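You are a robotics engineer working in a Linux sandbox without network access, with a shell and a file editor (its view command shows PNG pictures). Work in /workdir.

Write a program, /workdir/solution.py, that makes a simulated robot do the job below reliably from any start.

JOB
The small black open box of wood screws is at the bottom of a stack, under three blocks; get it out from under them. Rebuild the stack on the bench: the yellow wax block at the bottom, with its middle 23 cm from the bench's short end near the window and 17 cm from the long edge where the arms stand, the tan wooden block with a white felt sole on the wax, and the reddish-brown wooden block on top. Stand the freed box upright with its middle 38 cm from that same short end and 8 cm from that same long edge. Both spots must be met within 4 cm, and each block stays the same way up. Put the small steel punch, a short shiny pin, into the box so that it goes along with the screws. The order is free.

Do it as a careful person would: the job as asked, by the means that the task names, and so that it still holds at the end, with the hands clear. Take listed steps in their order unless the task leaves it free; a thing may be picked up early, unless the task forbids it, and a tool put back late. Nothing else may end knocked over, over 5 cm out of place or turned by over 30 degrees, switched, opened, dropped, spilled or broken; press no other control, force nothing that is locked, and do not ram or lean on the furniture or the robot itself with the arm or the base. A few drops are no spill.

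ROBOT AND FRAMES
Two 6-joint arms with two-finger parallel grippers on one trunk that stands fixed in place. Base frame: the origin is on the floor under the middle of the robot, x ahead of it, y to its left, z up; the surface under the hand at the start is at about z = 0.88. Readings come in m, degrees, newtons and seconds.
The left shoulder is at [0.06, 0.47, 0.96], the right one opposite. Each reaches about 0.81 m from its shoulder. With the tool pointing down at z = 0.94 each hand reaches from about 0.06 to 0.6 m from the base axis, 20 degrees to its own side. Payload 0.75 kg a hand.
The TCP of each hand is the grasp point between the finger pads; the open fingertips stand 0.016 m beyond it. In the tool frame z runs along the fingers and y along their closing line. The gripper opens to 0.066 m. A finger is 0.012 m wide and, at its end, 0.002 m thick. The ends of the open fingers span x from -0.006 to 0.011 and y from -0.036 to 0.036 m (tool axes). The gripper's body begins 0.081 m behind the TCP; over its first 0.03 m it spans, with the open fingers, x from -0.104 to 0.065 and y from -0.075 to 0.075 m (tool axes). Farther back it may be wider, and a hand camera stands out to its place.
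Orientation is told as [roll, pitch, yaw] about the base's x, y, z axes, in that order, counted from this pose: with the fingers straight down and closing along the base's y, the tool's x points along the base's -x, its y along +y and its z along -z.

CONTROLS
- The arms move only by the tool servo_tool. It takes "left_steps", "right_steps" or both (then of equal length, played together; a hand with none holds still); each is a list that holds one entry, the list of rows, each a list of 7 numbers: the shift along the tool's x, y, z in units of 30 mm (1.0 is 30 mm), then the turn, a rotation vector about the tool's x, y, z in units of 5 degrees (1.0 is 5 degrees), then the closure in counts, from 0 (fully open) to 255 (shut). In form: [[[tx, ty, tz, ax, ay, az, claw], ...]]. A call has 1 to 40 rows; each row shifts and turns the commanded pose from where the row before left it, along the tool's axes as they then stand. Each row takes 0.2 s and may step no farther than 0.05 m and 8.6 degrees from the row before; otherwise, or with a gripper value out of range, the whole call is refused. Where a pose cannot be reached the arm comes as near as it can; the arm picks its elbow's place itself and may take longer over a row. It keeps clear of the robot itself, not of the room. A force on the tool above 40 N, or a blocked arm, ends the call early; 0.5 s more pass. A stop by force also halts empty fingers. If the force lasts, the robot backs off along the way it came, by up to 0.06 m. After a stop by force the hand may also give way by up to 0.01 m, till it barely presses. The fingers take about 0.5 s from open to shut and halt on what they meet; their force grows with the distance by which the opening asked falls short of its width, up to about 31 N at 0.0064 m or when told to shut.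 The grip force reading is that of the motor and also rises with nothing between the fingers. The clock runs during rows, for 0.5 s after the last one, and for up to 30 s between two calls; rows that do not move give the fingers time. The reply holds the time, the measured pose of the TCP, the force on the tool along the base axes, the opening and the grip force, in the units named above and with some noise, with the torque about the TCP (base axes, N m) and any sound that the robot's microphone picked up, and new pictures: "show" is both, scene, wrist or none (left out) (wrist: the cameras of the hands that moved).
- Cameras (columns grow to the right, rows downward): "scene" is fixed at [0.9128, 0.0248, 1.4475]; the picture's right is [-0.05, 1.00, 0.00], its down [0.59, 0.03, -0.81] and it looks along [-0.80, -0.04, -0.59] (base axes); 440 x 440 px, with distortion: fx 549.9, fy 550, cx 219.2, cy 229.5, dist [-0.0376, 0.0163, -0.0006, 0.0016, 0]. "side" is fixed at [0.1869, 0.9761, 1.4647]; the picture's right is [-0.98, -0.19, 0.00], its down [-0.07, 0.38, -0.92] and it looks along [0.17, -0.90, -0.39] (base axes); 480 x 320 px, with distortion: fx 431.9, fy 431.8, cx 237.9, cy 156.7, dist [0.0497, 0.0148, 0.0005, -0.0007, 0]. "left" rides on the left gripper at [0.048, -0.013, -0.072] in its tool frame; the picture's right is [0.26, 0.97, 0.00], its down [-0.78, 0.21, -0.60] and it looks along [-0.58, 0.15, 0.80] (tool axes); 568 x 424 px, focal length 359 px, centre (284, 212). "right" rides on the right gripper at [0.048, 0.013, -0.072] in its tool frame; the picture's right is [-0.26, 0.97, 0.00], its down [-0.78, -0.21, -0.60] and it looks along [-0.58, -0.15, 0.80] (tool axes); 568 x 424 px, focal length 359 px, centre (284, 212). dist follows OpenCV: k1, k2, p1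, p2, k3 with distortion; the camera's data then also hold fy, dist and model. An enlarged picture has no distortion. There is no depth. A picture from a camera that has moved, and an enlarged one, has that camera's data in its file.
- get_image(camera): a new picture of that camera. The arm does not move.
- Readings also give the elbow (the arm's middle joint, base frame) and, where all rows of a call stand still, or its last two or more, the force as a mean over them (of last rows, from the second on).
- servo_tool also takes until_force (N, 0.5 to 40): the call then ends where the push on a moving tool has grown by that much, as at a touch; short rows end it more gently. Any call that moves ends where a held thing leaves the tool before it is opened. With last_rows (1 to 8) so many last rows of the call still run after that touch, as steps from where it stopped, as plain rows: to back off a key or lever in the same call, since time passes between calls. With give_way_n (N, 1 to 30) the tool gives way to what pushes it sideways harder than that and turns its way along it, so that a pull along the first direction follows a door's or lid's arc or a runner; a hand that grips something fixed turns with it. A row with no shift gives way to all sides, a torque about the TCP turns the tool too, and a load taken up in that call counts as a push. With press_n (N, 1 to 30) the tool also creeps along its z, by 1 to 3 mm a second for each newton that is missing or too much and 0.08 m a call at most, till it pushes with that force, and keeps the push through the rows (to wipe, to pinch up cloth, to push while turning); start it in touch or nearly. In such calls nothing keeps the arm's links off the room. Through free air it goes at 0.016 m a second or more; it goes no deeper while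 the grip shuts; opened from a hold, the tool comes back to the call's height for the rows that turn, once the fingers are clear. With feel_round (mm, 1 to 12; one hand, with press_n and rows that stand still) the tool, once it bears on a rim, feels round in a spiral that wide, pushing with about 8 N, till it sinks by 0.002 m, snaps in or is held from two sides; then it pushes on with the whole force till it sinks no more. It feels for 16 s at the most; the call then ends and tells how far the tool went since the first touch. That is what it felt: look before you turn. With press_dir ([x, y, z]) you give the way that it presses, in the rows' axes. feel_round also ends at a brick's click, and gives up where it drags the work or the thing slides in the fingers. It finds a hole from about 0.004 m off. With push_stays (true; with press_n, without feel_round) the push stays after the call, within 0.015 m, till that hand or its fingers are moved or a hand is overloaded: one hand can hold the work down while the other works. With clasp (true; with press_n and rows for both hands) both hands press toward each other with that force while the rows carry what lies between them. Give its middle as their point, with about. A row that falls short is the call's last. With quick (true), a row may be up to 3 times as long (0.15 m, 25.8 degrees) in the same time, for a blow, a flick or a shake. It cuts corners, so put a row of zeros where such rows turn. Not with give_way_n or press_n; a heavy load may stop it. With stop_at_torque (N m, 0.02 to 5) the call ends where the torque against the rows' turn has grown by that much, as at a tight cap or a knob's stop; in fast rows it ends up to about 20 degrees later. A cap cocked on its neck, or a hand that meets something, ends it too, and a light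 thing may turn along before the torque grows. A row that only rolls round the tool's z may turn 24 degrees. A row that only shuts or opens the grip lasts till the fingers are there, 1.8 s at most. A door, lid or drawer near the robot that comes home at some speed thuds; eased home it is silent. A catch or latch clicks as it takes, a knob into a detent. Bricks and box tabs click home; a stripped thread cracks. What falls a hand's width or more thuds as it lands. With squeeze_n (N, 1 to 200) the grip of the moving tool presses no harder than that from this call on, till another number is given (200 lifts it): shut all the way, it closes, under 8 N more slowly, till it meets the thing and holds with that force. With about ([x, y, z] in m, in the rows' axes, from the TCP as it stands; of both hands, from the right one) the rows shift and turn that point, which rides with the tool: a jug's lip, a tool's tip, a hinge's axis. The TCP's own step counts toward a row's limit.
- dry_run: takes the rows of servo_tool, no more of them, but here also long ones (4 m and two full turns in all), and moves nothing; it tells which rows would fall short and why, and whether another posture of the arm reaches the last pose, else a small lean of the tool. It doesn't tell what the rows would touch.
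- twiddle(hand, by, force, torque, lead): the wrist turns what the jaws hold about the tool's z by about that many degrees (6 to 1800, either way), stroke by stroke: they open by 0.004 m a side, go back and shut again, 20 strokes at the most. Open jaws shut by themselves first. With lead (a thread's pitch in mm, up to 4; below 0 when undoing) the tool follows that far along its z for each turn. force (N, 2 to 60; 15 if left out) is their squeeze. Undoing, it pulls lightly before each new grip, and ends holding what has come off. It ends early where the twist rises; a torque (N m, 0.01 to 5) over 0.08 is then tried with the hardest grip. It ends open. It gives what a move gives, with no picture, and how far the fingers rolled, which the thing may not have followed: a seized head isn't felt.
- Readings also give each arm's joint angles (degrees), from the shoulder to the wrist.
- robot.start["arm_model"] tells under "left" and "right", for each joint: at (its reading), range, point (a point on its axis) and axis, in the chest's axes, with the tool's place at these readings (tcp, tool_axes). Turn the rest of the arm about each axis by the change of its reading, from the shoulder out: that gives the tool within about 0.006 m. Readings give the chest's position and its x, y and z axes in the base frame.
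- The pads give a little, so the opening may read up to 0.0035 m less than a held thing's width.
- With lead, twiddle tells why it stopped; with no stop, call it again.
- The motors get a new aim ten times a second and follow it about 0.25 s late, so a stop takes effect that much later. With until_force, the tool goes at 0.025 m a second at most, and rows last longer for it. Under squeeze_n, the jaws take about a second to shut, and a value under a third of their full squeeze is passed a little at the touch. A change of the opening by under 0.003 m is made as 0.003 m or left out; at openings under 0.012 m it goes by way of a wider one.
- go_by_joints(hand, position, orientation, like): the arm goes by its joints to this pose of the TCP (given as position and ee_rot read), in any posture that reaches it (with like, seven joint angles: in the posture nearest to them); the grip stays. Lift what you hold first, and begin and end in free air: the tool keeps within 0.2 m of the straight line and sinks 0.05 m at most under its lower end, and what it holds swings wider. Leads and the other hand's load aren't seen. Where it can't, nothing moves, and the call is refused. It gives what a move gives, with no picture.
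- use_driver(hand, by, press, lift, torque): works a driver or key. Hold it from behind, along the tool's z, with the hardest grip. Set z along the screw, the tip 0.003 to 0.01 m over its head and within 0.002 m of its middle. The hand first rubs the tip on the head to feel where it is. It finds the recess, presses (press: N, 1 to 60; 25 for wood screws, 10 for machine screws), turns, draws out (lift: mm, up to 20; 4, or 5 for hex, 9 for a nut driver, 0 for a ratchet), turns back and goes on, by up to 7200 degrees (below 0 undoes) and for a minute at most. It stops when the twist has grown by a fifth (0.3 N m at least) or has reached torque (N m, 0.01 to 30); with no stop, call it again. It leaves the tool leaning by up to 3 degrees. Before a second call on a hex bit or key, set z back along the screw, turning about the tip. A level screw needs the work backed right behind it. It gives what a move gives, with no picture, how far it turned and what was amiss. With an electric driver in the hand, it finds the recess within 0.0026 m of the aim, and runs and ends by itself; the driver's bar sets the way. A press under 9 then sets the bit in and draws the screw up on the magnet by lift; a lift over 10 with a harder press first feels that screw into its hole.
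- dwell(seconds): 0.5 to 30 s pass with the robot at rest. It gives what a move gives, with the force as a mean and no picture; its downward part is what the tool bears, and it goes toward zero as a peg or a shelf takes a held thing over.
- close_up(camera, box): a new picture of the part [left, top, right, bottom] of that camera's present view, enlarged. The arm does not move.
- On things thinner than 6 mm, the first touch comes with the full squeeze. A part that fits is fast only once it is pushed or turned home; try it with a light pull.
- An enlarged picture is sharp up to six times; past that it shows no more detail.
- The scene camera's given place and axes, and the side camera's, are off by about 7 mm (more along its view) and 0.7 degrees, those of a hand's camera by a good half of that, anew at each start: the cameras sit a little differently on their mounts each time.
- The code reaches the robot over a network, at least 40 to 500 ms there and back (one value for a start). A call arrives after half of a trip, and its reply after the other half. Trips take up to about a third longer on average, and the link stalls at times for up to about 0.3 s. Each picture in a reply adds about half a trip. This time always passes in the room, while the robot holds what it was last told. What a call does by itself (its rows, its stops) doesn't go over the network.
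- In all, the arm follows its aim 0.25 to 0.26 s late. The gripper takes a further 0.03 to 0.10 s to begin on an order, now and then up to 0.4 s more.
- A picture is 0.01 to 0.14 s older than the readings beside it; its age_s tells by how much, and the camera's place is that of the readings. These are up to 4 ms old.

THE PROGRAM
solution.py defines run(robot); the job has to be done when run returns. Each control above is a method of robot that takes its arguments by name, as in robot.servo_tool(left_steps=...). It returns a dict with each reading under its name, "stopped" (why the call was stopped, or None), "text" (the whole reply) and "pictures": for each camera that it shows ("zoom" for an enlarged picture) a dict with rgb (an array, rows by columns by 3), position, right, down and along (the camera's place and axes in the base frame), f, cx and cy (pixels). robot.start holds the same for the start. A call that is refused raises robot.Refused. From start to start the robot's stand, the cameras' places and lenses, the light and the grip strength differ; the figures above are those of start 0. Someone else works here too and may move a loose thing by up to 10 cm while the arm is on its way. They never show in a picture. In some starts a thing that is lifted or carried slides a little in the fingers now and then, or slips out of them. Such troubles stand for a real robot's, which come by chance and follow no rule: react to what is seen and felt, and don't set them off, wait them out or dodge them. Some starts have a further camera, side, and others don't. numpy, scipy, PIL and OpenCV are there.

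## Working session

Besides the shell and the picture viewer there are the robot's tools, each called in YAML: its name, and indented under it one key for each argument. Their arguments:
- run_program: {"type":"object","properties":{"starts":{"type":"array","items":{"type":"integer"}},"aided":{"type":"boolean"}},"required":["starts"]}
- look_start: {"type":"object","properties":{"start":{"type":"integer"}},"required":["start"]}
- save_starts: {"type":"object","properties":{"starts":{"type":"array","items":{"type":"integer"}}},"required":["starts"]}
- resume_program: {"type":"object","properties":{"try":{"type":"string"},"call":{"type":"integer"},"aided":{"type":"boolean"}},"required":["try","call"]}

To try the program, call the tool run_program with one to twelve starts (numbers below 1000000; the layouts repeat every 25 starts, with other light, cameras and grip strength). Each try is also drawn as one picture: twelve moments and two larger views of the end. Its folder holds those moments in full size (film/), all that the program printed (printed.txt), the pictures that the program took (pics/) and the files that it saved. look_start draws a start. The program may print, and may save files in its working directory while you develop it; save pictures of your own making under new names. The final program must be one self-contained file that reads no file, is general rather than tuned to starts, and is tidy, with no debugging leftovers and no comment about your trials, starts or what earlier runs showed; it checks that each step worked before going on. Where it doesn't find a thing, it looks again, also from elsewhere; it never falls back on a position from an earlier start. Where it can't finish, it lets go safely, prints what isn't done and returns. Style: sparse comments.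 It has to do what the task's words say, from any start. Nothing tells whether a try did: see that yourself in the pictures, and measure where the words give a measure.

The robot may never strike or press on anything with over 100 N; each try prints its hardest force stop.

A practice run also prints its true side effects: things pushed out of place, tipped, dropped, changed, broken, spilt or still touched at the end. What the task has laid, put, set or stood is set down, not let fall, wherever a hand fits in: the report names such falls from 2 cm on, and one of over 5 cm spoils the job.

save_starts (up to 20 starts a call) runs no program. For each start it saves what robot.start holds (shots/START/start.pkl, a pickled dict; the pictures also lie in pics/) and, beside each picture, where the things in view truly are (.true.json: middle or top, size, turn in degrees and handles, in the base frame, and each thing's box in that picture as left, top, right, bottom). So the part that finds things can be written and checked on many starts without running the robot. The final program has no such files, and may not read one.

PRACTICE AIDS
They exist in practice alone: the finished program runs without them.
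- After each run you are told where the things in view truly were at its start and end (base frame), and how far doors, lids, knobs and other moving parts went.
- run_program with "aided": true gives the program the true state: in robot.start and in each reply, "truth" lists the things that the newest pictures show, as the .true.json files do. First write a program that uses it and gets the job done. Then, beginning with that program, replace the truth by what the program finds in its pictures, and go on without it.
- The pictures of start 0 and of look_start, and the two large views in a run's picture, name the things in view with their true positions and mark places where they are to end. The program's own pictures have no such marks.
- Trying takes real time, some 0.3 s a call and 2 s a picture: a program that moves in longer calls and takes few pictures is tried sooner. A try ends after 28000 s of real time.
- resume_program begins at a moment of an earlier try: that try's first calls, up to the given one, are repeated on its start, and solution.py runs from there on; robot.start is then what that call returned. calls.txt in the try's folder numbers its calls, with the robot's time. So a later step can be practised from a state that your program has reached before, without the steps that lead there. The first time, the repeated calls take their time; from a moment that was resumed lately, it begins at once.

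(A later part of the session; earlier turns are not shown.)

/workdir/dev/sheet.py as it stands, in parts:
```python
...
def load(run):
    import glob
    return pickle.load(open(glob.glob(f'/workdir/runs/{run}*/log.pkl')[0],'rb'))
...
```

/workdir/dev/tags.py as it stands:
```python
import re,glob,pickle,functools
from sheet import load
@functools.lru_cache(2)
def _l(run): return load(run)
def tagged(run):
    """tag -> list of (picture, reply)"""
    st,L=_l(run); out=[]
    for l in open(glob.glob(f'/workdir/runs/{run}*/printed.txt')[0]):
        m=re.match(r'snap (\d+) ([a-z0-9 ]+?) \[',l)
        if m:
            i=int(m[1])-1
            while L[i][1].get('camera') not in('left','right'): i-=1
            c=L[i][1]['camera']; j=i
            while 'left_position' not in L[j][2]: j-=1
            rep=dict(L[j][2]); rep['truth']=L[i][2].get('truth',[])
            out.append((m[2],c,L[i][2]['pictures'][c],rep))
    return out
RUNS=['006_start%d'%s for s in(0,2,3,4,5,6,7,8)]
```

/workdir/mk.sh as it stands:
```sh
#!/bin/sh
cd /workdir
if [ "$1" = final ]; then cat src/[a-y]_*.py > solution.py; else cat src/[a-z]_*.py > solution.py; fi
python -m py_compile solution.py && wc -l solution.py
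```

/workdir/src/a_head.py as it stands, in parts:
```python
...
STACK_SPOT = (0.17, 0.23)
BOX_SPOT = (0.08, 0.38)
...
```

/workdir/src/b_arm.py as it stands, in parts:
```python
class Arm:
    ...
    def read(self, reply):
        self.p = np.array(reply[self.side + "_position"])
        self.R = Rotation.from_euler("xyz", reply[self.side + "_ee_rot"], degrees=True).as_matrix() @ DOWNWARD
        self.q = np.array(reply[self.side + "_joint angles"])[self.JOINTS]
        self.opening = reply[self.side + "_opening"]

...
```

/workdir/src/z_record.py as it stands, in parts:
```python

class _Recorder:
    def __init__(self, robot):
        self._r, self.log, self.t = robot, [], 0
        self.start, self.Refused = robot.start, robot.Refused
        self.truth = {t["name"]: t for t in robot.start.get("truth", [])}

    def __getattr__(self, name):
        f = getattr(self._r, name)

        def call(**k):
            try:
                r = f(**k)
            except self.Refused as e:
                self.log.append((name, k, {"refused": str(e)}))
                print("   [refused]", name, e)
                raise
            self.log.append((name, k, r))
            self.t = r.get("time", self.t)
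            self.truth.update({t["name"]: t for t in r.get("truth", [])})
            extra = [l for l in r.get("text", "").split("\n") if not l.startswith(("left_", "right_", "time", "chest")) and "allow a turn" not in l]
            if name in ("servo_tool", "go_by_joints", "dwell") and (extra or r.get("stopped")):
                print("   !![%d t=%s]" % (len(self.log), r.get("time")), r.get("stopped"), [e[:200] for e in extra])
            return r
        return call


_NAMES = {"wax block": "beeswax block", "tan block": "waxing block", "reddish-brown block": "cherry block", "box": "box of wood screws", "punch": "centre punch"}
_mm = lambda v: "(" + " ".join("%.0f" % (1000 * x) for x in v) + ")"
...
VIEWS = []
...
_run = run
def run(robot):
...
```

```bash
cd /workdir && cat src/f_job.py
```

```text
class Job:
    def __init__(self, robot):
        self.right, self.left = Hand(robot, "right", 90, 37), Hand(robot, "left", -10, 33)
        self.wax = Block("wax block", [0.070, 0.048, 0.024], 0.003, waxy)
        self.tan = Block("tan block", [0.080, 0.056, 0.024], 0.003, tan, stands_out=0.0)
        self.red = Block("reddish-brown block", [0.085, 0.045, 0.017], 0.0005, reddish, trust=0.25)
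        self.box = Box("box", [0.112, 0.072, 0.052], rim=[0.097, 0.058])
        self.punch = Pin("punch", [0.053, 0.013, 0.010])
        self.pile = [self.wax, self.tan, self.red, self.box]
        self.things = self.pile + [self.punch]
        self.working = None
        self.corner, self.bench_yaw = None, 0.0
        self.to_do = ["rebuild the stack", "stand the box on its spot", "put the punch into the box"]

    # Moving

    def placed_things(self, *but):
        return [thing for thing in self.things if thing.centre is not None and thing not in but]

    def headroom(self, points, margin, *but):
        """How far the points are above the things under them."""
        room = np.inf
        for thing in self.placed_things(*but):
            half = thing.size[:2] / 2 if thing.seen else thing.size[0] / 2
            over = np.all(abs((points - thing.centre) @ rot_z(thing.yaw))[:, :2] < half + margin, axis=1)
            room = min(room, np.min(points[over, 2] - thing.top, initial=np.inf))
        return room

    def travel(self, hand, p, R):
        """Takes the hand and its load to a pose, over whatever stands in the way."""
        self.use(hand)
        p = hand.in_reach(p, R)
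        points = hand.outline(hand.opening)
        if hand.load:
            points = np.vstack([points, hand.hold[0] + hand.load.underside() @ hand.hold[1].T])
        way = [(hand.at, hand.axes)] + line((hand.at, hand.axes), (p, R), 0.015)
        if not hand.glides([(hand.in_reach(at, axes), axes) for at, axes in way[1:]]):
            high = max([1.05] + [thing.top + 0.11 for thing in self.placed_things(hand.load)])
            raised = hand.in_reach(np.r_[hand.at[:2], max(high, hand.at[2])], hand.axes)
            return (hand.go([(raised, hand.axes)]) and hand.swing(hand.in_reach(np.r_[p[:2], max(high, p[2])], R), R)
                    and hand.go([(p, R)]))
        heights = []
        for at, axes in way:
            world = at + points @ axes.T
            room = min(self.headroom(world, 0.015, hand.load), world[:, 2].min() - BENCH_TOP)
            heights.append(at[2] + max(0.0, 0.014 - room))
        heights = np.minimum(np.maximum.accumulate(heights), np.maximum.accumulate(heights[::-1])[::-1])
        poses = [(hand.in_reach(np.r_[at[:2], z], axes), axes) for (at, axes), z in zip(way, heights)]
        if apart(hand.at, p) < 0.015 and angle(hand.axes.T @ R) < 8:
            poses = []
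        return hand.go(poses[int(heights[0] <= hand.at[2]):] + [(p, R)], 0.012 if hand.load else 0.02)

    def rise(self, hand, by):
        back = np.cross(hand.axes[:, 1], UP)
        return hand.go([(hand.in_reach(hand.at + by * UP, hand.axes, unit(back)), hand.axes)], 0.01)

    def use(self, hand):
        if hand is not self.working:
            self.park(self.left if hand is self.right else self.right)
            self.working = hand

    def park(self, hand):
        rest = np.array([0.29, 0.6 * hand.shoulder[1], 1.11])
        if np.linalg.norm(hand.at - rest) > 0.04:
            self.working = hand
            self.travel(hand, rest, hand.axes if hand.at[2] > 1.1 else hand.watching)

    def hand_for(self, place):
        return self.right if self.right.stretch(place, self.right.watching) < Arm.REACH + 0.01 else self.left

    # Seeing

    def track(self, hand, thing, view=None):
        """Looks for a thing close to where it should be, and notes where it is."""
        view = view or hand.look()
        if thing is self.punch:
            return self.spot_punch(view, thing.centre, 0.035, thing.yaw + np.arange(-24, 25, 3))
        turns = np.arange(-12, 13, 4) if thing.seen else np.arange(-90, 90, 5)
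        tops = thing.top + np.arange(-0.015, 0.016, 0.005)
        found = thing.best_fit(view, thing.guesses(view, thing.centre, 0.03, tops, thing.yaw + turns, 4))
        if found:
            centre, axes = found
            tilt = np.cross(axes[:, 2], UP)
            if thing is not hand.load and np.linalg.norm(tilt) < 0.13:
                turn = rod(tilt * thing.trust * ramp(np.linalg.norm(centre - view.position), 0.26, 0.18))
                hand.twist = turn @ hand.twist
                centre, axes = hand.at + turn @ (centre - hand.at), rot_z(bearing(axes[:, 0]))
            thing.centre, thing.axes, thing.seen = centre, axes, True
        return bool(found)

    def spot_punch(self, view, around, radius, yaws):
        for thing in self.placed_things(self.punch):
            view.hide(cv2.convexHull(np.float32(view.project(thing.corners())))[:, 0], 2)
        level = np.r_[around[:2], BENCH_TOP + self.punch.size[2] / 2]
        score, centre, axes = self.punch.spot(view, level, radius, yaws)
        if score > 0.45:
            self.punch.centre, self.punch.axes, self.punch.seen = centre, axes, True
        return score > 0.45

    def scan(self, hand, thing, view, tops):
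        """Looks for a thing all over the picture."""
        around = view.on_level(view.K[:2, 2] - [0, 40], BENCH_TOP)
        if thing is self.punch:
            return self.spot_punch(view, around, 0.18, np.arange(0, 180, 6))
        tops = [top + d for top in tops for d in (-0.01, 0, 0.01)]
        before = thing.centre, thing.axes, thing.seen
        for _, thing.centre, thing.axes in thing.guesses(view, around, 0.17, tops, np.arange(0, 180, 6), 3):
            thing.seen = True
            if self.track(hand, thing, view):
                return True
        thing.centre, thing.axes, thing.seen = before
        return False

    def views_round(self, place, height):
        """Pictures from above the bench, taken ever farther from a place."""
        spots = [np.array([x, y, height]) for x in (0.34, 0.43, 0.50) for y in np.arange(-0.24, 0.25, 0.1)]
        for spot in sorted(spots, key=lambda spot: apart(spot, place)):
            hand = self.right if spot[1] < 0.0 else self.left
            self.travel(hand, spot, hand.watching)
            yield hand, hand.look()

    def search(self, thing):
        last = thing.centre if thing.centre is not None else self.box.centre + [-0.04, 0.1, 0]
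        others = self.placed_things(thing, self.punch)
        tops = {round(top + thing.size[2], 2) for top in [BENCH_TOP] + [other.top for other in others]}
        for hand, view in self.views_round(last, max([1.04] + [other.top + 0.08 for other in others])):
            if self.scan(hand, thing, view, tops):
                return
        raise Trouble(f"the {thing.name} can't be found")

    def inspect(self, thing, hand=None):
        """Looks at a thing from straight above, and searches for it if it isn't there."""
        for _ in range(3):
            if thing.centre is not None:
                eye = hand or self.hand_for(thing.centre)
                over = np.r_[thing.centre[:2], thing.top + 0.062] - 0.02 * np.cross(UP, eye.watching[:, 1])
                points = over + eye.outline(FULL_OPEN) @ eye.watching.T
                self.travel(eye, over + max(0.0, 0.03 - self.headroom(points, 0.02)) * UP, eye.watching)
                if self.track(eye, thing):
                    return
            self.search(thing)
        raise Trouble(f"the {thing.name} can't be made out from close by")

    def find_pile(self):
        for hand, view in self.views_round(np.array([0.43, -0.03]), 1.1):
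            for k, thing in enumerate(self.pile[:3]):
                if self.scan(hand, thing, view, [BENCH_TOP + sum(lower.size[2] for lower in self.pile[k:])]):
                    for upper, lower in zip(self.pile[k:], self.pile[k + 1:]):
                        lower.centre = upper.centre - UP * (upper.size[2] + lower.size[2]) / 2
                    return self.inspect(thing)
        raise Trouble("the stack can't be found")

    def find_corner(self):
        """Finds the bench's corner from high up, measures it from close by, and its long edge farther along."""
        hand, yaws = self.right, np.arange(-15, 15.1, 1.5)
        for x, y in ((0.32, -0.3), (0.27, -0.4), (0.38, -0.4), (0.3, -0.2), (0.32, -0.52)):
            self.travel(hand, np.array([x, y, 1.1]), hand.watching)
            score, corner, yaw = find_border(hand.look(), np.array([x, y, BENCH_TOP]), 0.2, yaws, True)
            if score < 0.7:
                continue
            self.travel(hand, corner + [0.02, 0.0, 0.1], hand.watching)
            score, corner, yaw = find_border(hand.look(), corner, 0.035, yaws, True)
            if score < 0.7:
                continue
            along = corner + rot_z(yaw) @ [0, 0.3, 0]
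            self.travel(hand, along + [0.02, 0.0, 0.1], hand.watching)
            score, along, _ = find_border(hand.look(), along, 0.045, yaws, False)
            if score > 0.7:
                self.corner, self.bench_yaw = corner, bearing(along - corner) - 90
                return
        raise Trouble("the bench's corner can't be found")

    def spot(self, measures):
        return self.corner + rot_z(self.bench_yaw) @ [*measures, 0]

    # Taking hold

    def choose(self, thing, options, opening):
        """The cheapest of the (cost, hand, place, axes) that is within reach and clear of the other things."""
        def cost(option):
            return option[0] + 600 * max(0.0, option[1].stretch(*option[2:]) - 0.58)
        for _, hand, p, R in sorted(options, key=cost):
            if hand.stretch(p, R) < hand.REACH:
                points = p + hand.outline(opening) @ R.T
                if self.headroom(points, 0.004, thing) > -0.003 and hand.reaches(p, R):
                    return hand, p, R
        return None

    def align(self, hand, thing, grip, height, within):
        """Brings the hand by sight to that height over its grip, which is told in the thing's axes."""
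        def goal():
            p, R = thing.centre + thing.axes @ grip[0] + height * UP, thing.axes @ grip[1]
            return hand.in_reach(p, R, unit(np.cross(R[:, 1], UP))), R

        for attempt in range(4):
            if attempt == 0 and height > 0:
                self.travel(hand, *goal())
            elif attempt == 0:
                hand.go([goal()], 0.008)
            if attempt == 0 and hand.at[2] - goal()[0][2] > 0.011 and height == 0:
                return False
            if attempt or height > 0:
                hand.settle(*goal(), within=min(within))
            if not self.track(hand, thing):
                return False
            p, R = goal()
            miss = abs((hand.at - p) @ rot_z(bearing(R[:, 1]) + 90)) / within
            if miss.max() < 1 and angle(hand.axes.T @ R) < 3.5:
                return True
        return miss.max() < 2

    def back_off(self, hand, width=FULL_OPEN):
        hand.release(width)
        self.rise(hand, 0.06)
        if width < FULL_OPEN:
            hand.fingers(FULL_OPEN)

    # The stack

    def take_block(self, block):
        tips = block.size[2] / 4
        options = []
        for turn in (0, 180, 8, -8, 172, 188):
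            for lean in (35, 37, 39, 41, 28, 20, 10):
                R = block.axes @ leaning(turn, lean)
                p = block.centre + block.axes @ (rot_z(turn) @ [-0.008 * np.sin(np.radians(lean)), 0,
                                                                0.0165 + tips - block.size[2] / 2])
                off = abs(wrapped(block.yaw + turn - self.bench_yaw - 90))
                options.append((abs(lean - 35) + 3 * abs(wrapped(turn, 180)) + off / 10, self.right, p, R))
        chosen = self.choose(block, options, FULL_OPEN)
        if not chosen:
            raise Trouble(f"the {block.name} lies where it can't be gripped")
        hand, p, R = chosen
        grip = (block.axes.T @ (p - block.centre), block.axes.T @ R)
        if (self.align(hand, block, grip, 0.032, [0.005, 0.002, 0.007])
                and self.align(hand, block, grip, 0.0, [0.005, 0.004, 0.0025])
                and hand.grasp(block, block.size[1] + np.array([-0.005, 0.003]), 20)):
            return hand
        self.back_off(hand)
        return None

    def lay_block(self, hand, block, foot, yaw):
        """Carries the held block till the middle of its underside is at foot, and sets it down there."""
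        for _ in range(4):
            offset, axes, _ = hand.hold
            lean = np.clip(np.degrees(np.arctan2(axes[0, 2], -axes[2, 2])), 0, 42)
            options = []
            for turn in range(0, 360, 10):
                R = leaning(yaw + turn, lean)
                p = np.r_[foot[:2] - (R @ offset)[:2], foot[2] - ((offset + block.underside() @ axes.T) @ R[2]).min()]
                options.append((abs(wrapped(turn, 180)) + angle(hand.axes.T @ R) / 10, hand, p, R))
            chosen = self.choose(block, options, hand.opening)
            if not chosen:
                raise Trouble(f"the {block.name} can't be brought to its place")
            _, p, R = chosen
            self.travel(hand, p + 0.016 * UP, R)
            if hand.holds():
                hand.settle(p + 0.016 * UP, R, 0.003)
            if not hand.holds():
                return
            if self.track(hand, block):
                hand.note_load()
            if apart(block.centre, foot) < 0.005:
                break
        hand.touch_down(p, R)
        hand.holds()

    def restack(self, block, support):
        for _ in range(6):
            self.inspect(block)
            foot = np.r_[support.centre[:2], support.top] if support else self.spot(STACK_SPOT)
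            if apart(block.centre, foot) < 0.012 and abs(block.top - block.size[2] - foot[2]) < 0.012:
                return
            hand = self.take_block(block)
            if hand:
                self.lay_block(hand, block, foot, support.yaw if support else self.bench_yaw + 90)
                self.back_off(hand)
        raise Trouble(f"the {block.name} won't stay in its place")

    # The box

    def carry_box(self, spot):
        box = self.box
        options = []
        for turn in (0, 180):
            for wall in (1, -1):
                for lean in (30, 34, 38, 22, 14):
                    R = box.axes @ leaning(turn, lean)
                    p = box.centre + box.axes @ (rot_z(turn) @ [-0.005, wall * 0.0345, box.size[2] / 2 - 0.008])
                    there = np.r_[p[:2] + (spot - box.centre)[:2], p[2]]
                    for hand in (self.left, self.right):
                        if hand.reaches(there, R):
                            options.append((abs(lean - 30) + 100 * apart(p, hand.shoulder), hand, p, R))
        chosen = self.choose(box, options, 0.03)
        if not chosen:
            raise Trouble("the box stands where it can't be gripped")
        hand, p, R = chosen
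        grip = (box.axes.T @ (p - box.centre), box.axes.T @ R)
        if not self.align(hand, box, grip, 0.04, [0.008, 0.004, 0.008]):
            return
        p, R = box.centre + box.axes @ grip[0], box.axes @ grip[1]
        hand.fingers(0.03)
        hand.go([(p, R)], 0.008)
        if hand.at[2] - p[2] < 0.012 and hand.settle(p, R, 0.0025) and hand.grasp(box, (0.001, 0.009), 200):
            there = np.r_[p[:2] + (spot - box.centre)[:2], p[2]]
            hand.settle(hand.in_reach(p + 0.016 * UP, R), R, 0.005)
            if hand.holds():
                hand.go([(there + 0.016 * UP, R)], 0.012)
            if hand.holds():
                hand.settle(there + 0.016 * UP, R, 0.005)
            hand.lag = hand.bare_lag
            if hand.holds():
                hand.touch_down(there, R)
                hand.holds()
            box.centre[2], box.axes = BENCH_TOP + box.size[2] / 2, rot_z(box.yaw)
        self.back_off(hand, 0.03)

    def stand_box(self):
        for _ in range(6):
            self.inspect(self.box, self.left)
            if apart(self.box.centre, self.spot(BOX_SPOT)) < 0.014:
                return
            self.carry_box(self.spot(BOX_SPOT))
        raise Trouble("the box won't stay on its spot")

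    def match_hands(self):
        """Has both hands look at the box, so that the left one shares the right one's measures of the bench."""
        self.inspect(self.box, self.right)
        seen = self.box.centre
        self.inspect(self.box, self.left)
        if apart(seen, self.box.centre) < 0.035:
            difference = (seen - self.box.centre) * [1, 1, 0]
            self.left.shift = self.left.shift + difference
            self.box.centre = self.box.centre + difference

    # The punch

    def punch_in_way(self):
        way = np.linspace(self.box.centre, self.spot(BOX_SPOT), 20)
        ends = self.punch.corners()[:, None] - way
        return np.any(np.all(abs(ends @ self.box.axes)[..., :2] < self.box.size[:2] / 2 + 0.012, axis=2))

    def take_punch(self):
        punch, opening = self.punch, 0.022
        options = [(abs(lean - 12) + abs(wrapped(turn, 180)) + 1000 * abs(along) + 15 * (hand is self.right), hand,
                    punch.centre + punch.axes @ [along, 0, 0.012], punch.axes @ leaning(turn, lean))
                   for turn in (0, 180, 15, -15, 165, 195) for lean in (12, 2, 22, 32)
                   for along in (0, 0.012, -0.012) for hand in (self.left, self.right)]
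        chosen = self.choose(punch, options, opening)
        if not chosen:
            raise Trouble("the punch lies where it can't be gripped")
        hand, p, R = chosen
        grip = (punch.axes.T @ (p - punch.centre), punch.axes.T @ R)
        clear = max(0.03, 0.01 - self.headroom(p + hand.outline(FULL_OPEN) @ R.T, 0.008, punch))
        if not self.align(hand, punch, grip, clear, [0.006, 0.003, 0.008]):
            return None
        hand.fingers(opening)
        hand.touch_down(punch.centre + punch.axes @ grip[0], punch.axes @ grip[1])
        if hand.grasp(punch, (0.002, 0.015), 20):
            return hand
        self.back_off(hand, opening)
        return None

    def way_into_box(self, hand):
        """The pose on the box's floor that leaves the fingers and the punch the most room."""
        box, options = self.box, []
        points = np.vstack([hand.outline(0.01), hand.hold[0] + self.punch.underside() @ hand.hold[1].T])
        for turn in (0, 180, 12, -12, 168, 192, 25, -25):
            for lean in (4, 12, 20, 28, 34):
                R = leaning(turn, lean)
                inside = points @ R.T
                inside = inside[inside[:, 2] - inside[:, 2].min() < box.size[2] - 0.006]
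                low, high = inside.min(0), inside.max(0)
                room = np.min(box.size[:2] - (high - low)[:2])
                p = box.centre + box.axes @ np.r_[-(low + high)[:2] / 2, 0.003 - box.size[2] / 2 - low[2]]
                if room > 0.006:
                    options.append((-2000 * room + angle(hand.axes.T @ box.axes @ R) / 5, hand, p, box.axes @ R))
        chosen = self.choose(box, options, 0.01)
        if not chosen:
            raise Trouble("the punch can't be brought into the box")
        return chosen[1:]

    def stow_punch(self):
        for _ in range(6):
            self.inspect(self.punch, self.left)
            hand = self.take_punch()
            if not hand:
                continue
            p, R = self.way_into_box(hand)
            over = p + (self.box.size[2] + 0.014) * UP
            self.travel(hand, over, R)
            if hand.holds():
                hand.settle(over, R)
            if hand.holds():
                hand.go([(p + 0.02 * UP, R)], 0.008, learn=False)
                hand.touch_down(p, R)
            if hand.holds() and hand.at[2] - p[2] < 0.015:
                hand.go([(hand.at + 0.005 * UP, R)], learn=False)
                hand.release(hand.opening + 0.006)
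                self.punch.centre = None
                self.rise(hand, 0.07)
                hand.fingers(FULL_OPEN)
                return
            self.back_off(hand, hand.opening + 0.006)
        raise Trouble("the punch won't go into the box")

    # The whole job

    def do(self):
        self.find_pile()
        self.find_corner()
        for block, support in ((self.wax, None), (self.tan, self.wax), (self.red, self.tan)):
            self.restack(block, support)
        self.to_do.remove("rebuild the stack")
        self.match_hands()
        self.inspect(self.punch, self.left)
        if self.punch_in_way():
            self.stow_punch()
            self.to_do.remove("put the punch into the box")
        self.stand_box()
        if "put the punch into the box" in self.to_do:
            self.stow_punch()
            self.to_do.remove("put the punch into the box")
            self.stand_box()
        self.to_do.remove("stand the box on its spot")

    def clear_hands(self):
        hand = self.working
        if hand and hand.load:
            hand.touch_down(hand.at, hand.axes, 0.15)
            self.back_off(hand, hand.opening + 0.01)
        if hand:
            self.park(hand)


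def run(robot):
    job = Job(robot)
    try:
        job.do()
    except (Trouble, robot.Refused) as trouble:
        print(f"Not done: {'; '.join(job.to_do)} ({trouble}).")
    job.clear_hands()
```

```bash
cd /workdir && ./mk.sh && ls runs
```

```text
1175 solution.py
003_start0
004_start0
004_start27
005_start1
006_start0
006_start2
006_start3
006_start4
006_start5
006_start6
006_start7
006_start8
```

run_program:
  starts: [0,3]
  aided: true

```text
start 0: the program ran to its end; ended at 291 s after 161 calls; force stops 0; side effects: none; picture: runs/007_start0/film.png
truly, at the start (base frame, m): beeswax block middle [0.48, 0.03, 0.985], turned -90.0 degrees; assembly end top [0.625, 0.295, 0.88], turned -90.0 degrees; waxing block middle [0.48, 0.03, 0.961], turned -90.0 degrees; cherry block middle [0.48, 0.03, 0.94], turned -90.0 degrees; box of wood screws middle [0.48, 0.03, 0.906], turned 0.0 degrees; centre punch middle [0.404, 0.15, 0.885], turned -90.0 degrees; near stile middle [0.59, 0.008, 0.885], turned 180.0 degrees
truly, at the end (base frame, m): beeswax block middle [0.447, -0.126, 0.892], turned -92.0 degrees; assembly end top [0.625, 0.295, 0.88], turned -90.0 degrees; waxing block middle [0.448, -0.126, 0.916], turned -92.0 degrees; cherry block middle [0.452, -0.125, 0.936], turned -92.0 degrees; box of wood screws middle [0.357, 0.021, 0.906], turned 0.0 degrees; centre punch middle [0.355, 0.015, 0.888], turned -93.0 degrees; back panel insert middle [0.655, 0.415, 0.9], turned -1.0 degrees
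2 tilt 0
77   track reddish-brown block r ok (479 35 937) yaw -91 q 0.85 (0.72, 1.0) tw [ 3. -1. -0.] err (-1 5 -3) -1 tilt 0
77   align reddish-brown block True h=0.032 at (480 29 982) lean 41
79   track reddish-brown block r ok (477 34 936) yaw -91 q 0.87 (0.73, 1.0) tw [ 2.6 -0.7 -0. ] err (-3 4 -4) -1 tilt 0
79   align reddish-brown block True h=0.000 at (479 30 948) lean 40
80   grasp reddish-brown block True 44.0 at (479 30 948)
84   track reddish-brown block r ok (447 -124 948) yaw -93 q 0.74 (0.72, 0.82) tw [ 2.6 -0.7 -0. ] tilt 1 err (-3 3 -5) -1 tilt 0
90   touch_down  True (1 1 -1) open 44.0
94   track reddish-brown block r ok (450 -123 932) yaw -93 q 0.82 (0.8, 1.0) tw [ 2.5 -0.6 -0. ] err (-2 2 -4) -1 tilt 0
96   track box r ok (480 35 900) yaw -1 q 0.76 (0.73, 0.88) tw [ 2.8 -0.7 -0. ] err (0 5 -6) -1 tilt 0
99   swing  True (460 40 1041)
101   track box l FAIL (480 35 900) yaw -1 q 0.73 (0.52, 0.95) tw [0. 0. 0.] err (0 5 -6) -1 tilt 0
101 t=184 > search box
103   track box l ok (485 13 904) yaw 3 q 0.82 (0.7, 1.0) tw [0.2 0.1 0. ] err (5 -17 -2) 3 tilt 0
103   scan box True 0.82 (0.7, 1.0)
105   track box l ok (481 17 907) yaw 3 q 0.87 (0.63, 1.0) tw [ 0.5  0.7 -0. ] err (1 -13 1) 3 tilt 0
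105   match_hands  (-1 17 0)
105 t=193 > search punch
107   scan punch True 0.77
109   track punch l ok (403 153 885) yaw 0 q 0.75 tw [ 0.5  0.7 -0. ] err (-1 3 0) 0 tilt 86
109 t=201 > stand_box 
111   track box l ok (480 35 907) yaw 2 q 0.86 (0.6, 1.0) tw [ 0.8  1.2 -0. ] err (-0 5 1) 2 tilt 0
113   track box l ok (481 34 908) yaw 2 q 0.74 (0.65, 0.81) tw [1.3 1.2 0. ] err (1 4 2) 2 tilt 0
113   align box True h=0.040 at (472 70 964) lean 30
116   grasp box True 2.7 at (474 69 925)
126   touch_down  True (-0 -2 -2) open 2.7
131   track box l ok (354 27 906) yaw 2 q 0.86 (0.62, 1.0) tw [1.5 1.3 0. ] err (-3 3 0) 2 tilt 0
131 t=236 > stow_punch 
133   track punch l ok (403 154 885) yaw 0 q 0.76 tw [1.5 1.3 0. ] err (-1 4 0) 0 tilt 86
135   track punch l ok (405 161 885) yaw 3 q 0.82 tw [1.5 1.3 0. ] err (1 11 0) 3 tilt 86
137   track punch l ok (406 160 885) yaw 3 q 0.80 tw [1.5 1.3 0. ] err (2 10 0) 3 tilt 86
137   align punch True h=0.030 at (406 160 928) lean 12
144   touch_down  True (-0 -1 0) open 22.3
145   grasp punch True 4.8 at (406 159 897)
154   touch_down  True (0 -1 -7) open 4.8
158 t=283 > stand_box 
160   track box l ok (355 24 907) yaw 2 q 0.85 (0.62, 1.0) tw [1.6 1.4 0. ] err (-2 3 1) 2 tilt 0
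160 t=286 > clear_hands 
END calls 161 t=291

start 3: the program ran to its end; ended at 245 s after 160 calls; force stops 0; side effects: none; picture: runs/007_start3/film.png
truly, at the start (base frame, m): beeswax block middle [0.48, 0.03, 0.985], turned -90.0 degrees; assembly end top [0.625, 0.295, 0.88], turned -90.0 degrees; waxing block middle [0.48, 0.03, 0.961], turned -90.0 degrees; cherry block middle [0.48, 0.03, 0.94], turned -90.0 degrees; box of wood screws middle [0.48, 0.03, 0.906], turned 0.0 degrees; centre punch middle [0.404, 0.15, 0.885], turned -90.0 degrees; near stile middle [0.59, 0.008, 0.885], turned 180.0 degrees
truly, at the end (base frame, m): beeswax block middle [0.449, -0.13, 0.892], turned -86.0 degrees; assembly end top [0.625, 0.295, 0.88], turned -90.0 degrees; waxing block middle [0.451, -0.128, 0.916], turned -86.0 degrees; cherry block middle [0.452, -0.128, 0.936], turned -86.0 degrees; box of wood screws middle [0.366, 0.008, 0.906], turned -2.0 degrees; centre punch middle [0.362, 0.005, 0.888], turned -91.0 degrees; drying sticker middle [0.585, 0.515, 0.889], turned -90.0 degrees; back panel insert middle [0.655, 0.415, 0.9], turned -1.0 degrees
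1.0) tw [ 1.1  2.7 -0. ] err (-2 9 1) -0 tilt 0
70   track reddish-brown block r ok (478 39 941) yaw -90 q 0.83 (0.73, 1.0) tw [1.3 2.7 0. ] err (-2 9 1) -0 tilt 0
72   track reddish-brown block r ok (477 39 940) yaw -90 q 0.83 (0.72, 1.0) tw [1.3 2.6 0. ] err (-3 9 0) -0 tilt 0
72   align reddish-brown block True h=0.032 at (479 35 985) lean 39
74   track reddish-brown block r ok (477 37 940) yaw -90 q 0.82 (0.76, 0.98) tw [ 1.   2.9 -0. ] err (-3 7 -0) -0 tilt 0
74   align reddish-brown block True h=0.000 at (477 34 952) lean 39
75   grasp reddish-brown block True 44.0 at (476 33 952)
79   track reddish-brown block r ok (448 -127 949) yaw -86 q 0.74 (0.8, 0.81) tw [ 1.   2.9 -0. ] tilt 2 err (-3 3 -4) 0 tilt 1
85   touch_down  True (-0 1 -3) open 44.0
89   track reddish-brown block r ok (450 -125 933) yaw -86 q 0.80 (0.78, 1.0) tw [ 0.6  3.  -0. ] err (-2 3 -3) -0 tilt 0
91   track box r ok (478 38 902) yaw 0 q 0.87 (0.73, 1.0) tw [ 0.8  2.9 -0. ] err (-2 8 -4) 0 tilt 0
94   swing  True (457 44 1042)
96   track box l ok (478 14 910) yaw -5 q 0.72 (0.72, 0.87) tw [-0.6  1.2  0. ] err (-2 -16 4) -5 tilt 0
96   match_hands  (-0 24 0)
96 t=150 > search punch
98   scan punch True 0.75
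100   track punch l ok (401 156 885) yaw 174 q 0.78 tw [-0.6  1.2  0. ] err (-3 6 0) -6 tilt 86
100 t=156 > stand_box 
102   track box l ok (479 38 909) yaw -4 q 0.84 (0.7, 1.0) tw [-1.1  2.1 -0. ] err (-1 8 3) -4 tilt 0
104   track box l ok (475 38 909) yaw -5 q 0.74 (0.72, 0.81) tw [-1.1  2.6  0. ] err (-5 8 3) -5 tilt 0
104   align box True h=0.040 at (476 73 967) lean 29
107   grasp box True 2.8 at (472 72 926)
117   touch_down  True (-0 0 -2) open 2.8
122   track box l ok (359 20 909) yaw -4 q 0.82 (0.68, 0.98) tw [-1.2  2.9  0. ] err (-5 4 3) -5 tilt 0
122 t=185 > stow_punch 
124   track punch l ok (400 154 885) yaw 174 q 0.78 tw [-1.2  2.9  0. ] err (-4 4 0) -6 tilt 86
126   swing  True (399 154 1045)
128   track punch l ok (404 166 885) yaw 177 q 0.78 tw [-1.2  2.9  0. ] err (-0 16 0) -3 tilt 86
131   track punch l ok (405 168 885) yaw 177 q 0.78 tw [-1.2  2.9  0. ] err (1 18 0) -3 tilt 86
131   align punch True h=0.030 at (404 167 926) lean 12
139   touch_down  True (0 -1 -5) open 21.6
140   grasp punch True 4.8 at (406 168 892)
151   touch_down  True (2 -0 -7) open 4.8
155 t=234 > stand_box 
157   swing  True (340 22 1026)
159   track box l ok (361 13 909) yaw -7 q 0.86 (0.69, 1.0) tw [-1.2  3.1  0. ] err (-5 5 3) -5 tilt 0
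159 t=240 > clear_hands 
END calls 160 t=245
```

View /workdir/runs/007_start0/film.png

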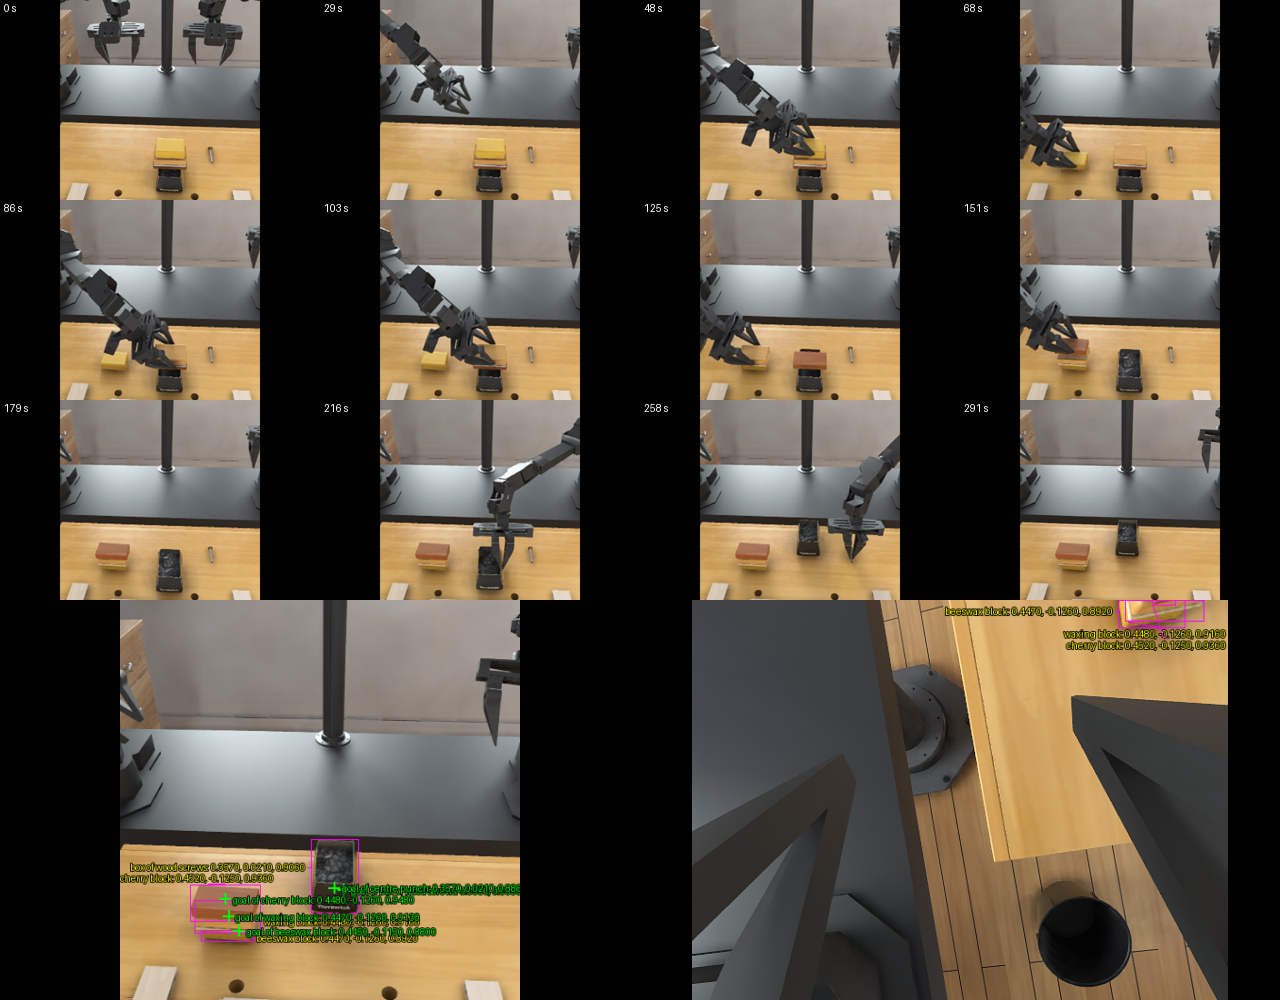

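```bash
cd /workdir && head -75 runs/007_start0/printed.txt | cut -c1-170; echo; head -30 runs/007_start3/printed.txt | cut -c1-170; ls runs/007_start0
```

```text
3   track wax block r ok (481 29 978) yaw 88 q 0.71 (0.85, 0.88) tw [ 0.5 -0.1  0. ] err (1 -1 -7) -2 tilt 0
3   scan wax block True 0.71 (0.85, 0.88)
5   track wax block r ok (480 33 981) yaw 88 q 0.85 (0.87, 1.0) tw [ 1.6 -0.4 -0. ] err (0 3 -4) -2 tilt 0
5 t=12 > find_corner 
7   border 0.93 (267 -351 880) -3.0
9   border 0.95 (266 -350 880) -3.0
11   border 0.97 (273 -77 880) 0.0
11 t=29 > restack wax block
13   track wax block r ok (480 33 981) yaw 88 q 0.86 (0.87, 1.0) tw [ 2.1 -0.3 -0. ] err (-0 3 -4) -2 tilt 0
18   track wax block r ok (478 34 980) yaw 88 q 0.86 (0.81, 1.0) tw [ 1.7 -0.  -0. ] err (-2 4 -5) -2 tilt 0
18   align wax block True h=0.032 at (480 24 1025) lean 41
20   track wax block r ok (478 34 980) yaw 88 q 0.84 (0.73, 1.0) tw [ 1.3  0.2 -0. ] err (-2 4 -5) -2 tilt 0
22   track wax block r ok (478 34 980) yaw 89 q 0.81 (0.75, 1.0) tw [ 1.4  0.1 -0. ] err (-2 4 -5) -1 tilt 0
22   align wax block True h=0.000 at (477 29 991) lean 41
23   grasp wax block True 47.4 at (476 29 992)
28   track wax block r ok (439 -125 907) yaw 89 q 0.68 (0.6, 0.77) tw [ 1.4  0.1 -0. ] tilt 1 err (-5 4 -5) -0 tilt 0
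35   touch_down  True (2 2 -6) open 47.4
39   track wax block r ok (444 -124 888) yaw 88 q 0.86 (0.84, 1.0) tw [ 2.3 -0.5 -0. ] err (-3 2 -4) -0 tilt 0
39 t=75 > restack tan block
41   track tan block r ok (480 34 959) yaw -92 q 0.78 (0.8, 1.0) tw [ 2.6 -0.5 -0. ] err (0 4 -2) -2 tilt 0
43   track tan block r ok (478 34 956) yaw -92 q 0.78 (0.79, 1.0) tw [ 2.1 -0.4 -0. ] err (-2 4 -5) -2 tilt 0
43   align tan block True h=0.032 at (480 29 999) lean 41
45   track tan block r FAIL (478 34 956) yaw -92 q 0.70 (0.45, 0.93) tw [ 2.1 -0.4 -0. ] err (-2 4 -5) -2 tilt 0
45   align tan block False h=0.000 at (477 30 959) lean 41
49   track tan block r ok (480 34 958) yaw -92 q 0.82 (0.8, 1.0) tw [ 2.7 -0.4 -0. ] err (0 4 -3) -2 tilt 0
53   track tan block r ok (478 34 955) yaw -92 q 0.78 (0.8, 1.0) tw [ 2.2 -0.4 -0. ] err (-2 4 -6) -2 tilt 0
55   track tan block r ok (478 34 955) yaw -92 q 0.79 (0.8, 1.0) tw [ 1.9 -0.4 -0. ] err (-2 4 -6) -2 tilt 0
55   align tan block True h=0.032 at (478 28 999) lean 41
57   track tan block r ok (477 34 957) yaw -91 q 0.76 (0.7, 1.0) tw [ 1.9 -0.5 -0. ] err (-3 4 -4) -1 tilt 0
59   track tan block r ok (478 34 957) yaw -91 q 0.75 (0.67, 0.99) tw [ 1.8 -0.8  0. ] err (-2 4 -4) -1 tilt 0
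59   align tan block True h=0.000 at (478 28 970) lean 41
60   grasp tan block True 55.3 at (477 28 968)
63   track tan block r ok (443 -125 927) yaw -92 q 0.65 (0.57, 0.78) tw [ 1.8 -0.8  0. ] tilt 3 err (-4 3 -4) -0 tilt 0
69   touch_down  True (0 1 -1) open 55.3
73   track tan block r ok (446 -124 912) yaw -92 q 0.77 (0.78, 1.0) tw [ 2.2 -1.1  0. ] err (-2 2 -4) -0 tilt 0
73 t=129 > restack reddish-brown block
75   track reddish-brown block r ok (480 34 938) yaw -92 q 0.77 (0.72, 1.0) tw [ 2.7 -1.   0. ] err (0 4 -2) -2 tilt 0
77   track reddish-brown block r ok (479 35 937) yaw -91 q 0.85 (0.72, 1.0) tw [ 3. -1. -0.] err (-1 5 -3) -1 tilt 0
77   align reddish-brown block True h=0.032 at (480 29 982) lean 41
79   track reddish-brown block r ok (477 34 936) yaw -91 q 0.87 (0.73, 1.0) tw [ 2.6 -0.7 -0. ] err (-3 4 -4) -1 tilt 0
79   align reddish-brown block True h=0.000 at (479 30 948) lean 40
80   grasp reddish-brown block True 44.0 at (479 30 948)
84   track reddish-brown block r ok (447 -124 948) yaw -93 q 0.74 (0.72, 0.82) tw [ 2.6 -0.7 -0. ] tilt 1 err (-3 3 -5) -1 tilt 0
90   touch_down  True (1 1 -1) open 44.0
94   track reddish-brown block r ok (450 -123 932) yaw -93 q 0.82 (0.8, 1.0) tw [ 2.5 -0.6 -0. ] err (-2 2 -4) -1 tilt 0
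96   track box r ok (480 35 900) yaw -1 q 0.76 (0.73, 0.88) tw [ 2.8 -0.7 -0. ] err (0 5 -6) -1 tilt 0
99   swing  True (460 40 1041)
101   track box l FAIL (480 35 900) yaw -1 q 0.73 (0.52, 0.95) tw [0. 0. 0.] err (0 5 -6) -1 tilt 0
101 t=184 > search box
103   track box l ok (485 13 904) yaw 3 q 0.82 (0.7, 1.0) tw [0.2 0.1 0. ] err (5 -17 -2) 3 tilt 0
103   scan box True 0.82 (0.7, 1.0)
105   track box l ok (481 17 907) yaw 3 q 0.87 (0.63, 1.0) tw [ 0.5  0.7 -0. ] err (1 -13 1) 3 tilt 0
105   match_hands  (-1 17 0)
105 t=193 > search punch
107   scan punch True 0.77
109   track punch l ok (403 153 885) yaw 0 q 0.75 tw [ 0.5  0.7 -0. ] err (-1 3 0) 0 tilt 86
109 t=201 > stand_box 
111   track box l ok (480 35 907) yaw 2 q 0.86 (0.6, 1.0) tw [ 0.8  1.2 -0. ] err (-0 5 1) 2 tilt 0
113   track box l ok (481 34 908) yaw 2 q 0.74 (0.65, 0.81) tw [1.3 1.2 0. ] err (1 4 2) 2 tilt 0
113   align box True h=0.040 at (472 70 964) lean 30
116   grasp box True 2.7 at (474 69 925)
126   touch_down  True (-0 -2 -2) open 2.7
131   track box l ok (354 27 906) yaw 2 q 0.86 (0.62, 1.0) tw [1.5 1.3 0. ] err (-3 3 0) 2 tilt 0
131 t=236 > stow_punch 
133   track punch l ok (403 154 885) yaw 0 q 0.76 tw [1.5 1.3 0. ] err (-1 4 0) 0 tilt 86
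135   track punch l ok (405 161 885) yaw 3 q 0.82 tw [1.5 1.3 0. ] err (1 11 0) 3 tilt 86
137   track punch l ok (406 160 885) yaw 3 q 0.80 tw [1.5 1.3 0. ] err (2 10 0) 3 tilt 86
137   align punch True h=0.030 at (406 160 928) lean 12
144   touch_down  True (-0 -1 0) open 22.3
145   grasp punch True 4.8 at (406 159 897)
154   touch_down  True (0 -1 -7) open 4.8
158 t=283 > stand_box 
160   track box l ok (355 24 907) yaw 2 q 0.85 (0.62, 1.0) tw [1.6 1.4 0. ] err (-2 3 1) 2 tilt 0
160 t=286 > clear_hands 
END calls 161 t=291

3   track wax block r ok (484 33 987) yaw 90 q 0.55 (0.79, 0.62) tw [-0.1  0.5  0. ] err (4 3 2) -0 tilt 0
3   scan wax block True 0.55 (0.79, 0.62)
5   track wax block r ok (480 39 985) yaw 89 q 0.84 (0.84, 1.0) tw [0.2 1.6 0. ] err (0 9 -0) -1 tilt 0
5 t=11 > find_corner 
7   border 0.93 (277 -355 880) 0.0
9   border 0.94 (274 -359 880) 1.5
11   border 0.97 (275 -96 880) 0.0
11 t=26 > restack wax block
13   track wax block r ok (480 42 987) yaw 90 q 0.85 (0.78, 1.0) tw [2.2 1.5 0. ] err (0 12 2) -0 tilt 0
17   track wax block r ok (477 38 985) yaw 90 q 0.84 (0.81, 1.0) tw [ 1.   2.6 -0. ] err (-3 8 -0) -0 tilt 0
21   track wax block r ok (477 37 985) yaw 90 q 0.84 (0.8, 1.0) tw [ 0.4  3.2 -0. ] err (-3 7 -0) -0 tilt 0
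21   align wax block True h=0.032 at (477 33 1029) lean 40
23   track wax block r ok (476 37 985) yaw 90 q 0.82 (0.69, 1.0) tw [-0.2  3.7 -0. ] err (-4 7 0) -0 tilt 0
23   align wax block True h=0.000 at (475 32 996) lean 40
24   grasp wax block True 48.8 at (475 33 996)
27   track wax block r FAIL (442 -130 908) yaw 98 q 0.41 (0.37, 0.74) tw [-0.2  3.7 -0. ] tilt 0 err (-4 2 -5) 2 tilt 2
34   touch_down  True (1 2 -6) open 48.4
38   track wax block r ok (446 -128 889) yaw 95 q 0.85 (0.85, 1.0) tw [ 0.6  3.7 -0. ] err (-4 2 -3) 1 tilt 0
38 t=64 > restack tan block
40   track tan block r ok (478 39 962) yaw -90 q 0.78 (0.79, 1.0) tw [ 0.7  2.9 -0. ] err (-2 9 1) -0 tilt 0
45   track tan block r ok (477 38 959) yaw -90 q 0.76 (0.78, 1.0) tw [ 0.2  2.9 -0. ] err (-3 8 -2) -0 tilt 0
45   align tan block True h=0.032 at (476 34 1000) lean 40
47   track tan block r ok (477 37 960) yaw -90 q 0.77 (0.65, 0.99) tw [ 0.3  2.5 -0. ] err (-3 7 -1) -0 tilt 0
49   track tan block r ok (477 36 960) yaw -90 q 0.74 (0.74, 0.92) tw [ 0.1  2.5 -0. ] err (-3 6 -1) -0 tilt 0
49   align tan block True h=0.000 at (478 32 969) lean 41
50   grasp tan block True 55.2 at (478 32 969)
53   track tan block r ok (447 -129 932) yaw -86 q 0.66 (0.66, 0.76) tw [ 0.1  2.5 -0. ] tilt 1 err (-3 2 -3) 0 tilt 2
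59   touch_down  True (1 1 -3) open 55.2
63   track tan block r ok (450 -126 914) yaw -86 q 0.76 (0.77, 1.0) tw [ 0.8  2.7 -0. ] err (-1 3 -2) 0 tilt 0
63 t=98 > restack reddish-brown block
calls.txt
film
film.png
log.pkl
pics
printed.txt
solution.py
views.pkl
```

```bash
cd /workdir && python - <<'E'
import re
s=open('src/z_record.py').read()
s=s.replace('''

class _Recorder:''','''

_say = print
_TRACE = []


def _note(*a):
    _TRACE.append(" ".join(str(x) for x in a))


class _Recorder:''',1)
head,tail=s.split('class _Recorder:',1)
tail=tail.replace('print(','_note(')
s=head+'class _Recorder:'+tail
s=s[:s.index('def run(robot):')]+'''def run(robot):
    import pickle
    global REC
    REC = _Recorder(robot)
    try:
        _run(REC)
    finally:
        fails = [l.split()[0] for l in _TRACE if "FAIL" in l]
        _say("calls %d t=%.0f fails at %s; %s" % (len(REC.log), REC.t, ",".join(fails), "; ".join(l[:70].strip() for l in _TRACE if "!!" in l or "> search" in l or "refused" in l)))
        if REC.truth:
            REC.get_image(camera="scene")
            T = REC.truth
            c = np.array(T["assembly end"].get("top", T["assembly end"]["centre"]))[:2] - [0.35, 0.64]
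            w, t, r, b, p = (np.array(T[n]["centre"]) for n in _NAMES.values())
            _say("wax", _mm(w[:2] - c - STACK_SPOT), "tan", _mm(t - w), "red", _mm(r - t), "box", _mm(b[:2] - c - BOX_SPOT), "punch", _mm(p - b))
            _note("true corner", _mm(c))
        open("trace.txt", "w").write("\\n".join(_TRACE) + "\\n")
        pickle.dump((robot.start, REC.log), open("log.pkl", "wb"))
        pickle.dump(VIEWS, open("views.pkl", "wb"))
'''
open('src/z_record.py','w').write(s)
E
./mk.sh; python - <<'E'
import pickle
st,log=pickle.load(open('/workdir/runs/007_start0/log.pkl','rb'))
for t in st['truth']: print({k:v for k,v in t.items() if k not in('box',)})
E
cat dev/common.py dev/sheet.py; head -5 runs/007_start0/calls.txt
```

```text
1192 solution.py
{'name': 'beeswax block', 'centre': [0.48, 0.03, 0.985], 'size': [0.07, 0.048, 0.024], 'yaw': -90.0, 'tilt': 0, 'foot_top_z': [0.973, 0.997]}
{'name': 'assembly end', 'top': [0.625, 0.295, 0.88], 'size': [1.27, 0.692], 'yaw': -90.0}
{'name': 'waxing block', 'centre': [0.48, 0.03, 0.961], 'size': [0.08, 0.056, 0.024], 'yaw': -90.0, 'tilt': 0, 'foot_top_z': [0.949, 0.973]}
{'name': 'cherry block', 'centre': [0.48, 0.03, 0.94], 'size': [0.085, 0.045, 0.017], 'yaw': -90.0, 'tilt': 0, 'foot_top_z': [0.932, 0.949]}
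{'name': 'box of wood screws', 'centre': [0.48, 0.03, 0.906], 'size': [0.112, 0.072, 0.052], 'yaw': 0.0, 'tilt': 0, 'foot_top_z': [0.88, 0.932]}
{'name': 'centre punch', 'centre': [0.404, 0.15, 0.885], 'size': [0.014, 0.013, 0.053], 'yaw': -90.0, 'tilt': 86, 'foot_top_z': [0.876, 0.894]}
{'name': 'near stile', 'centre': [0.59, 0.008, 0.885], 'size': [0.046, 0.011, 0.248], 'yaw': 180.0, 'tilt': 90, 'foot_top_z': [0.88, 0.891]}
import pickle,numpy as np,time,types,cv2
from mod import load_src
from tags import *
from sheet import load
from mont import mont
S=load_src()
np.set_printoptions(precision=2,suppress=True,linewidth=190)
def told(st,c):
    a=S.Arm(types.SimpleNamespace(start=st),c); p=st['pictures'][c]
    return a.R.T@(p['position']-a.p), a.R.T@np.array([p['right'],p['down'],p['along']]).T
def views(r):
    st,L=load(r); M={}
    for c in('left','right'):
        m0=told(st,c); M[c]=(m0,S.measure_mount(st['pictures'][c],m0,st[c+'_opening'])[0])
    for t,c,p,rep in tagged(r):
        m0,m=M[c]; R=np.array([p['right'],p['down'],p['along']]).T@m0[1].T; tool=(p['position']-R@m0[0],R)
        yield t,c,p,rep,(lambda tool=tool,p=p,m=m,o=rep[c+'_opening']: S.View(p,tool,m,o))
def draw(im,view,th,c,A,col=(0,255,0)):
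    for a,b,_ in th.lines((view.position-c)@A):
        uv=view.project(c+np.array([a,b])@A.T); cv2.line(im,np.int32(uv[0]*16),np.int32(uv[1]*16),col,1,16,4)
import sys,pickle,cv2,numpy as np
from mont import mont
def load(run):
    import glob
    return pickle.load(open(glob.glob(f'/workdir/runs/{run}*/log.pkl')[0],'rb'))
def pics(run):
    st,L=load(run)
    return [(i+1,k.get('camera',c),p) for i,(n,k,r) in enumerate(L) for c,p in r.get('pictures',{}).items()]
if __name__=='__main__':
    run,cams,lo,hi,cols,sc=sys.argv[1:7]
    P=[p for p in pics(run) if p[1] in cams.split(',') and int(lo)<=p[0]<=int(hi)]
    mont([p[2]['rgb'][...,::-1].copy() for p in P],int(cols),'/workdir/dev/o.png',float(sc),[f'{p[0]} {p[1]}' for p in P])
1 3.5 s servo_tool
2 8.5 s servo_tool
3 8.9 s get_image
4 12.4 s servo_tool
5 12.8 s get_image
```

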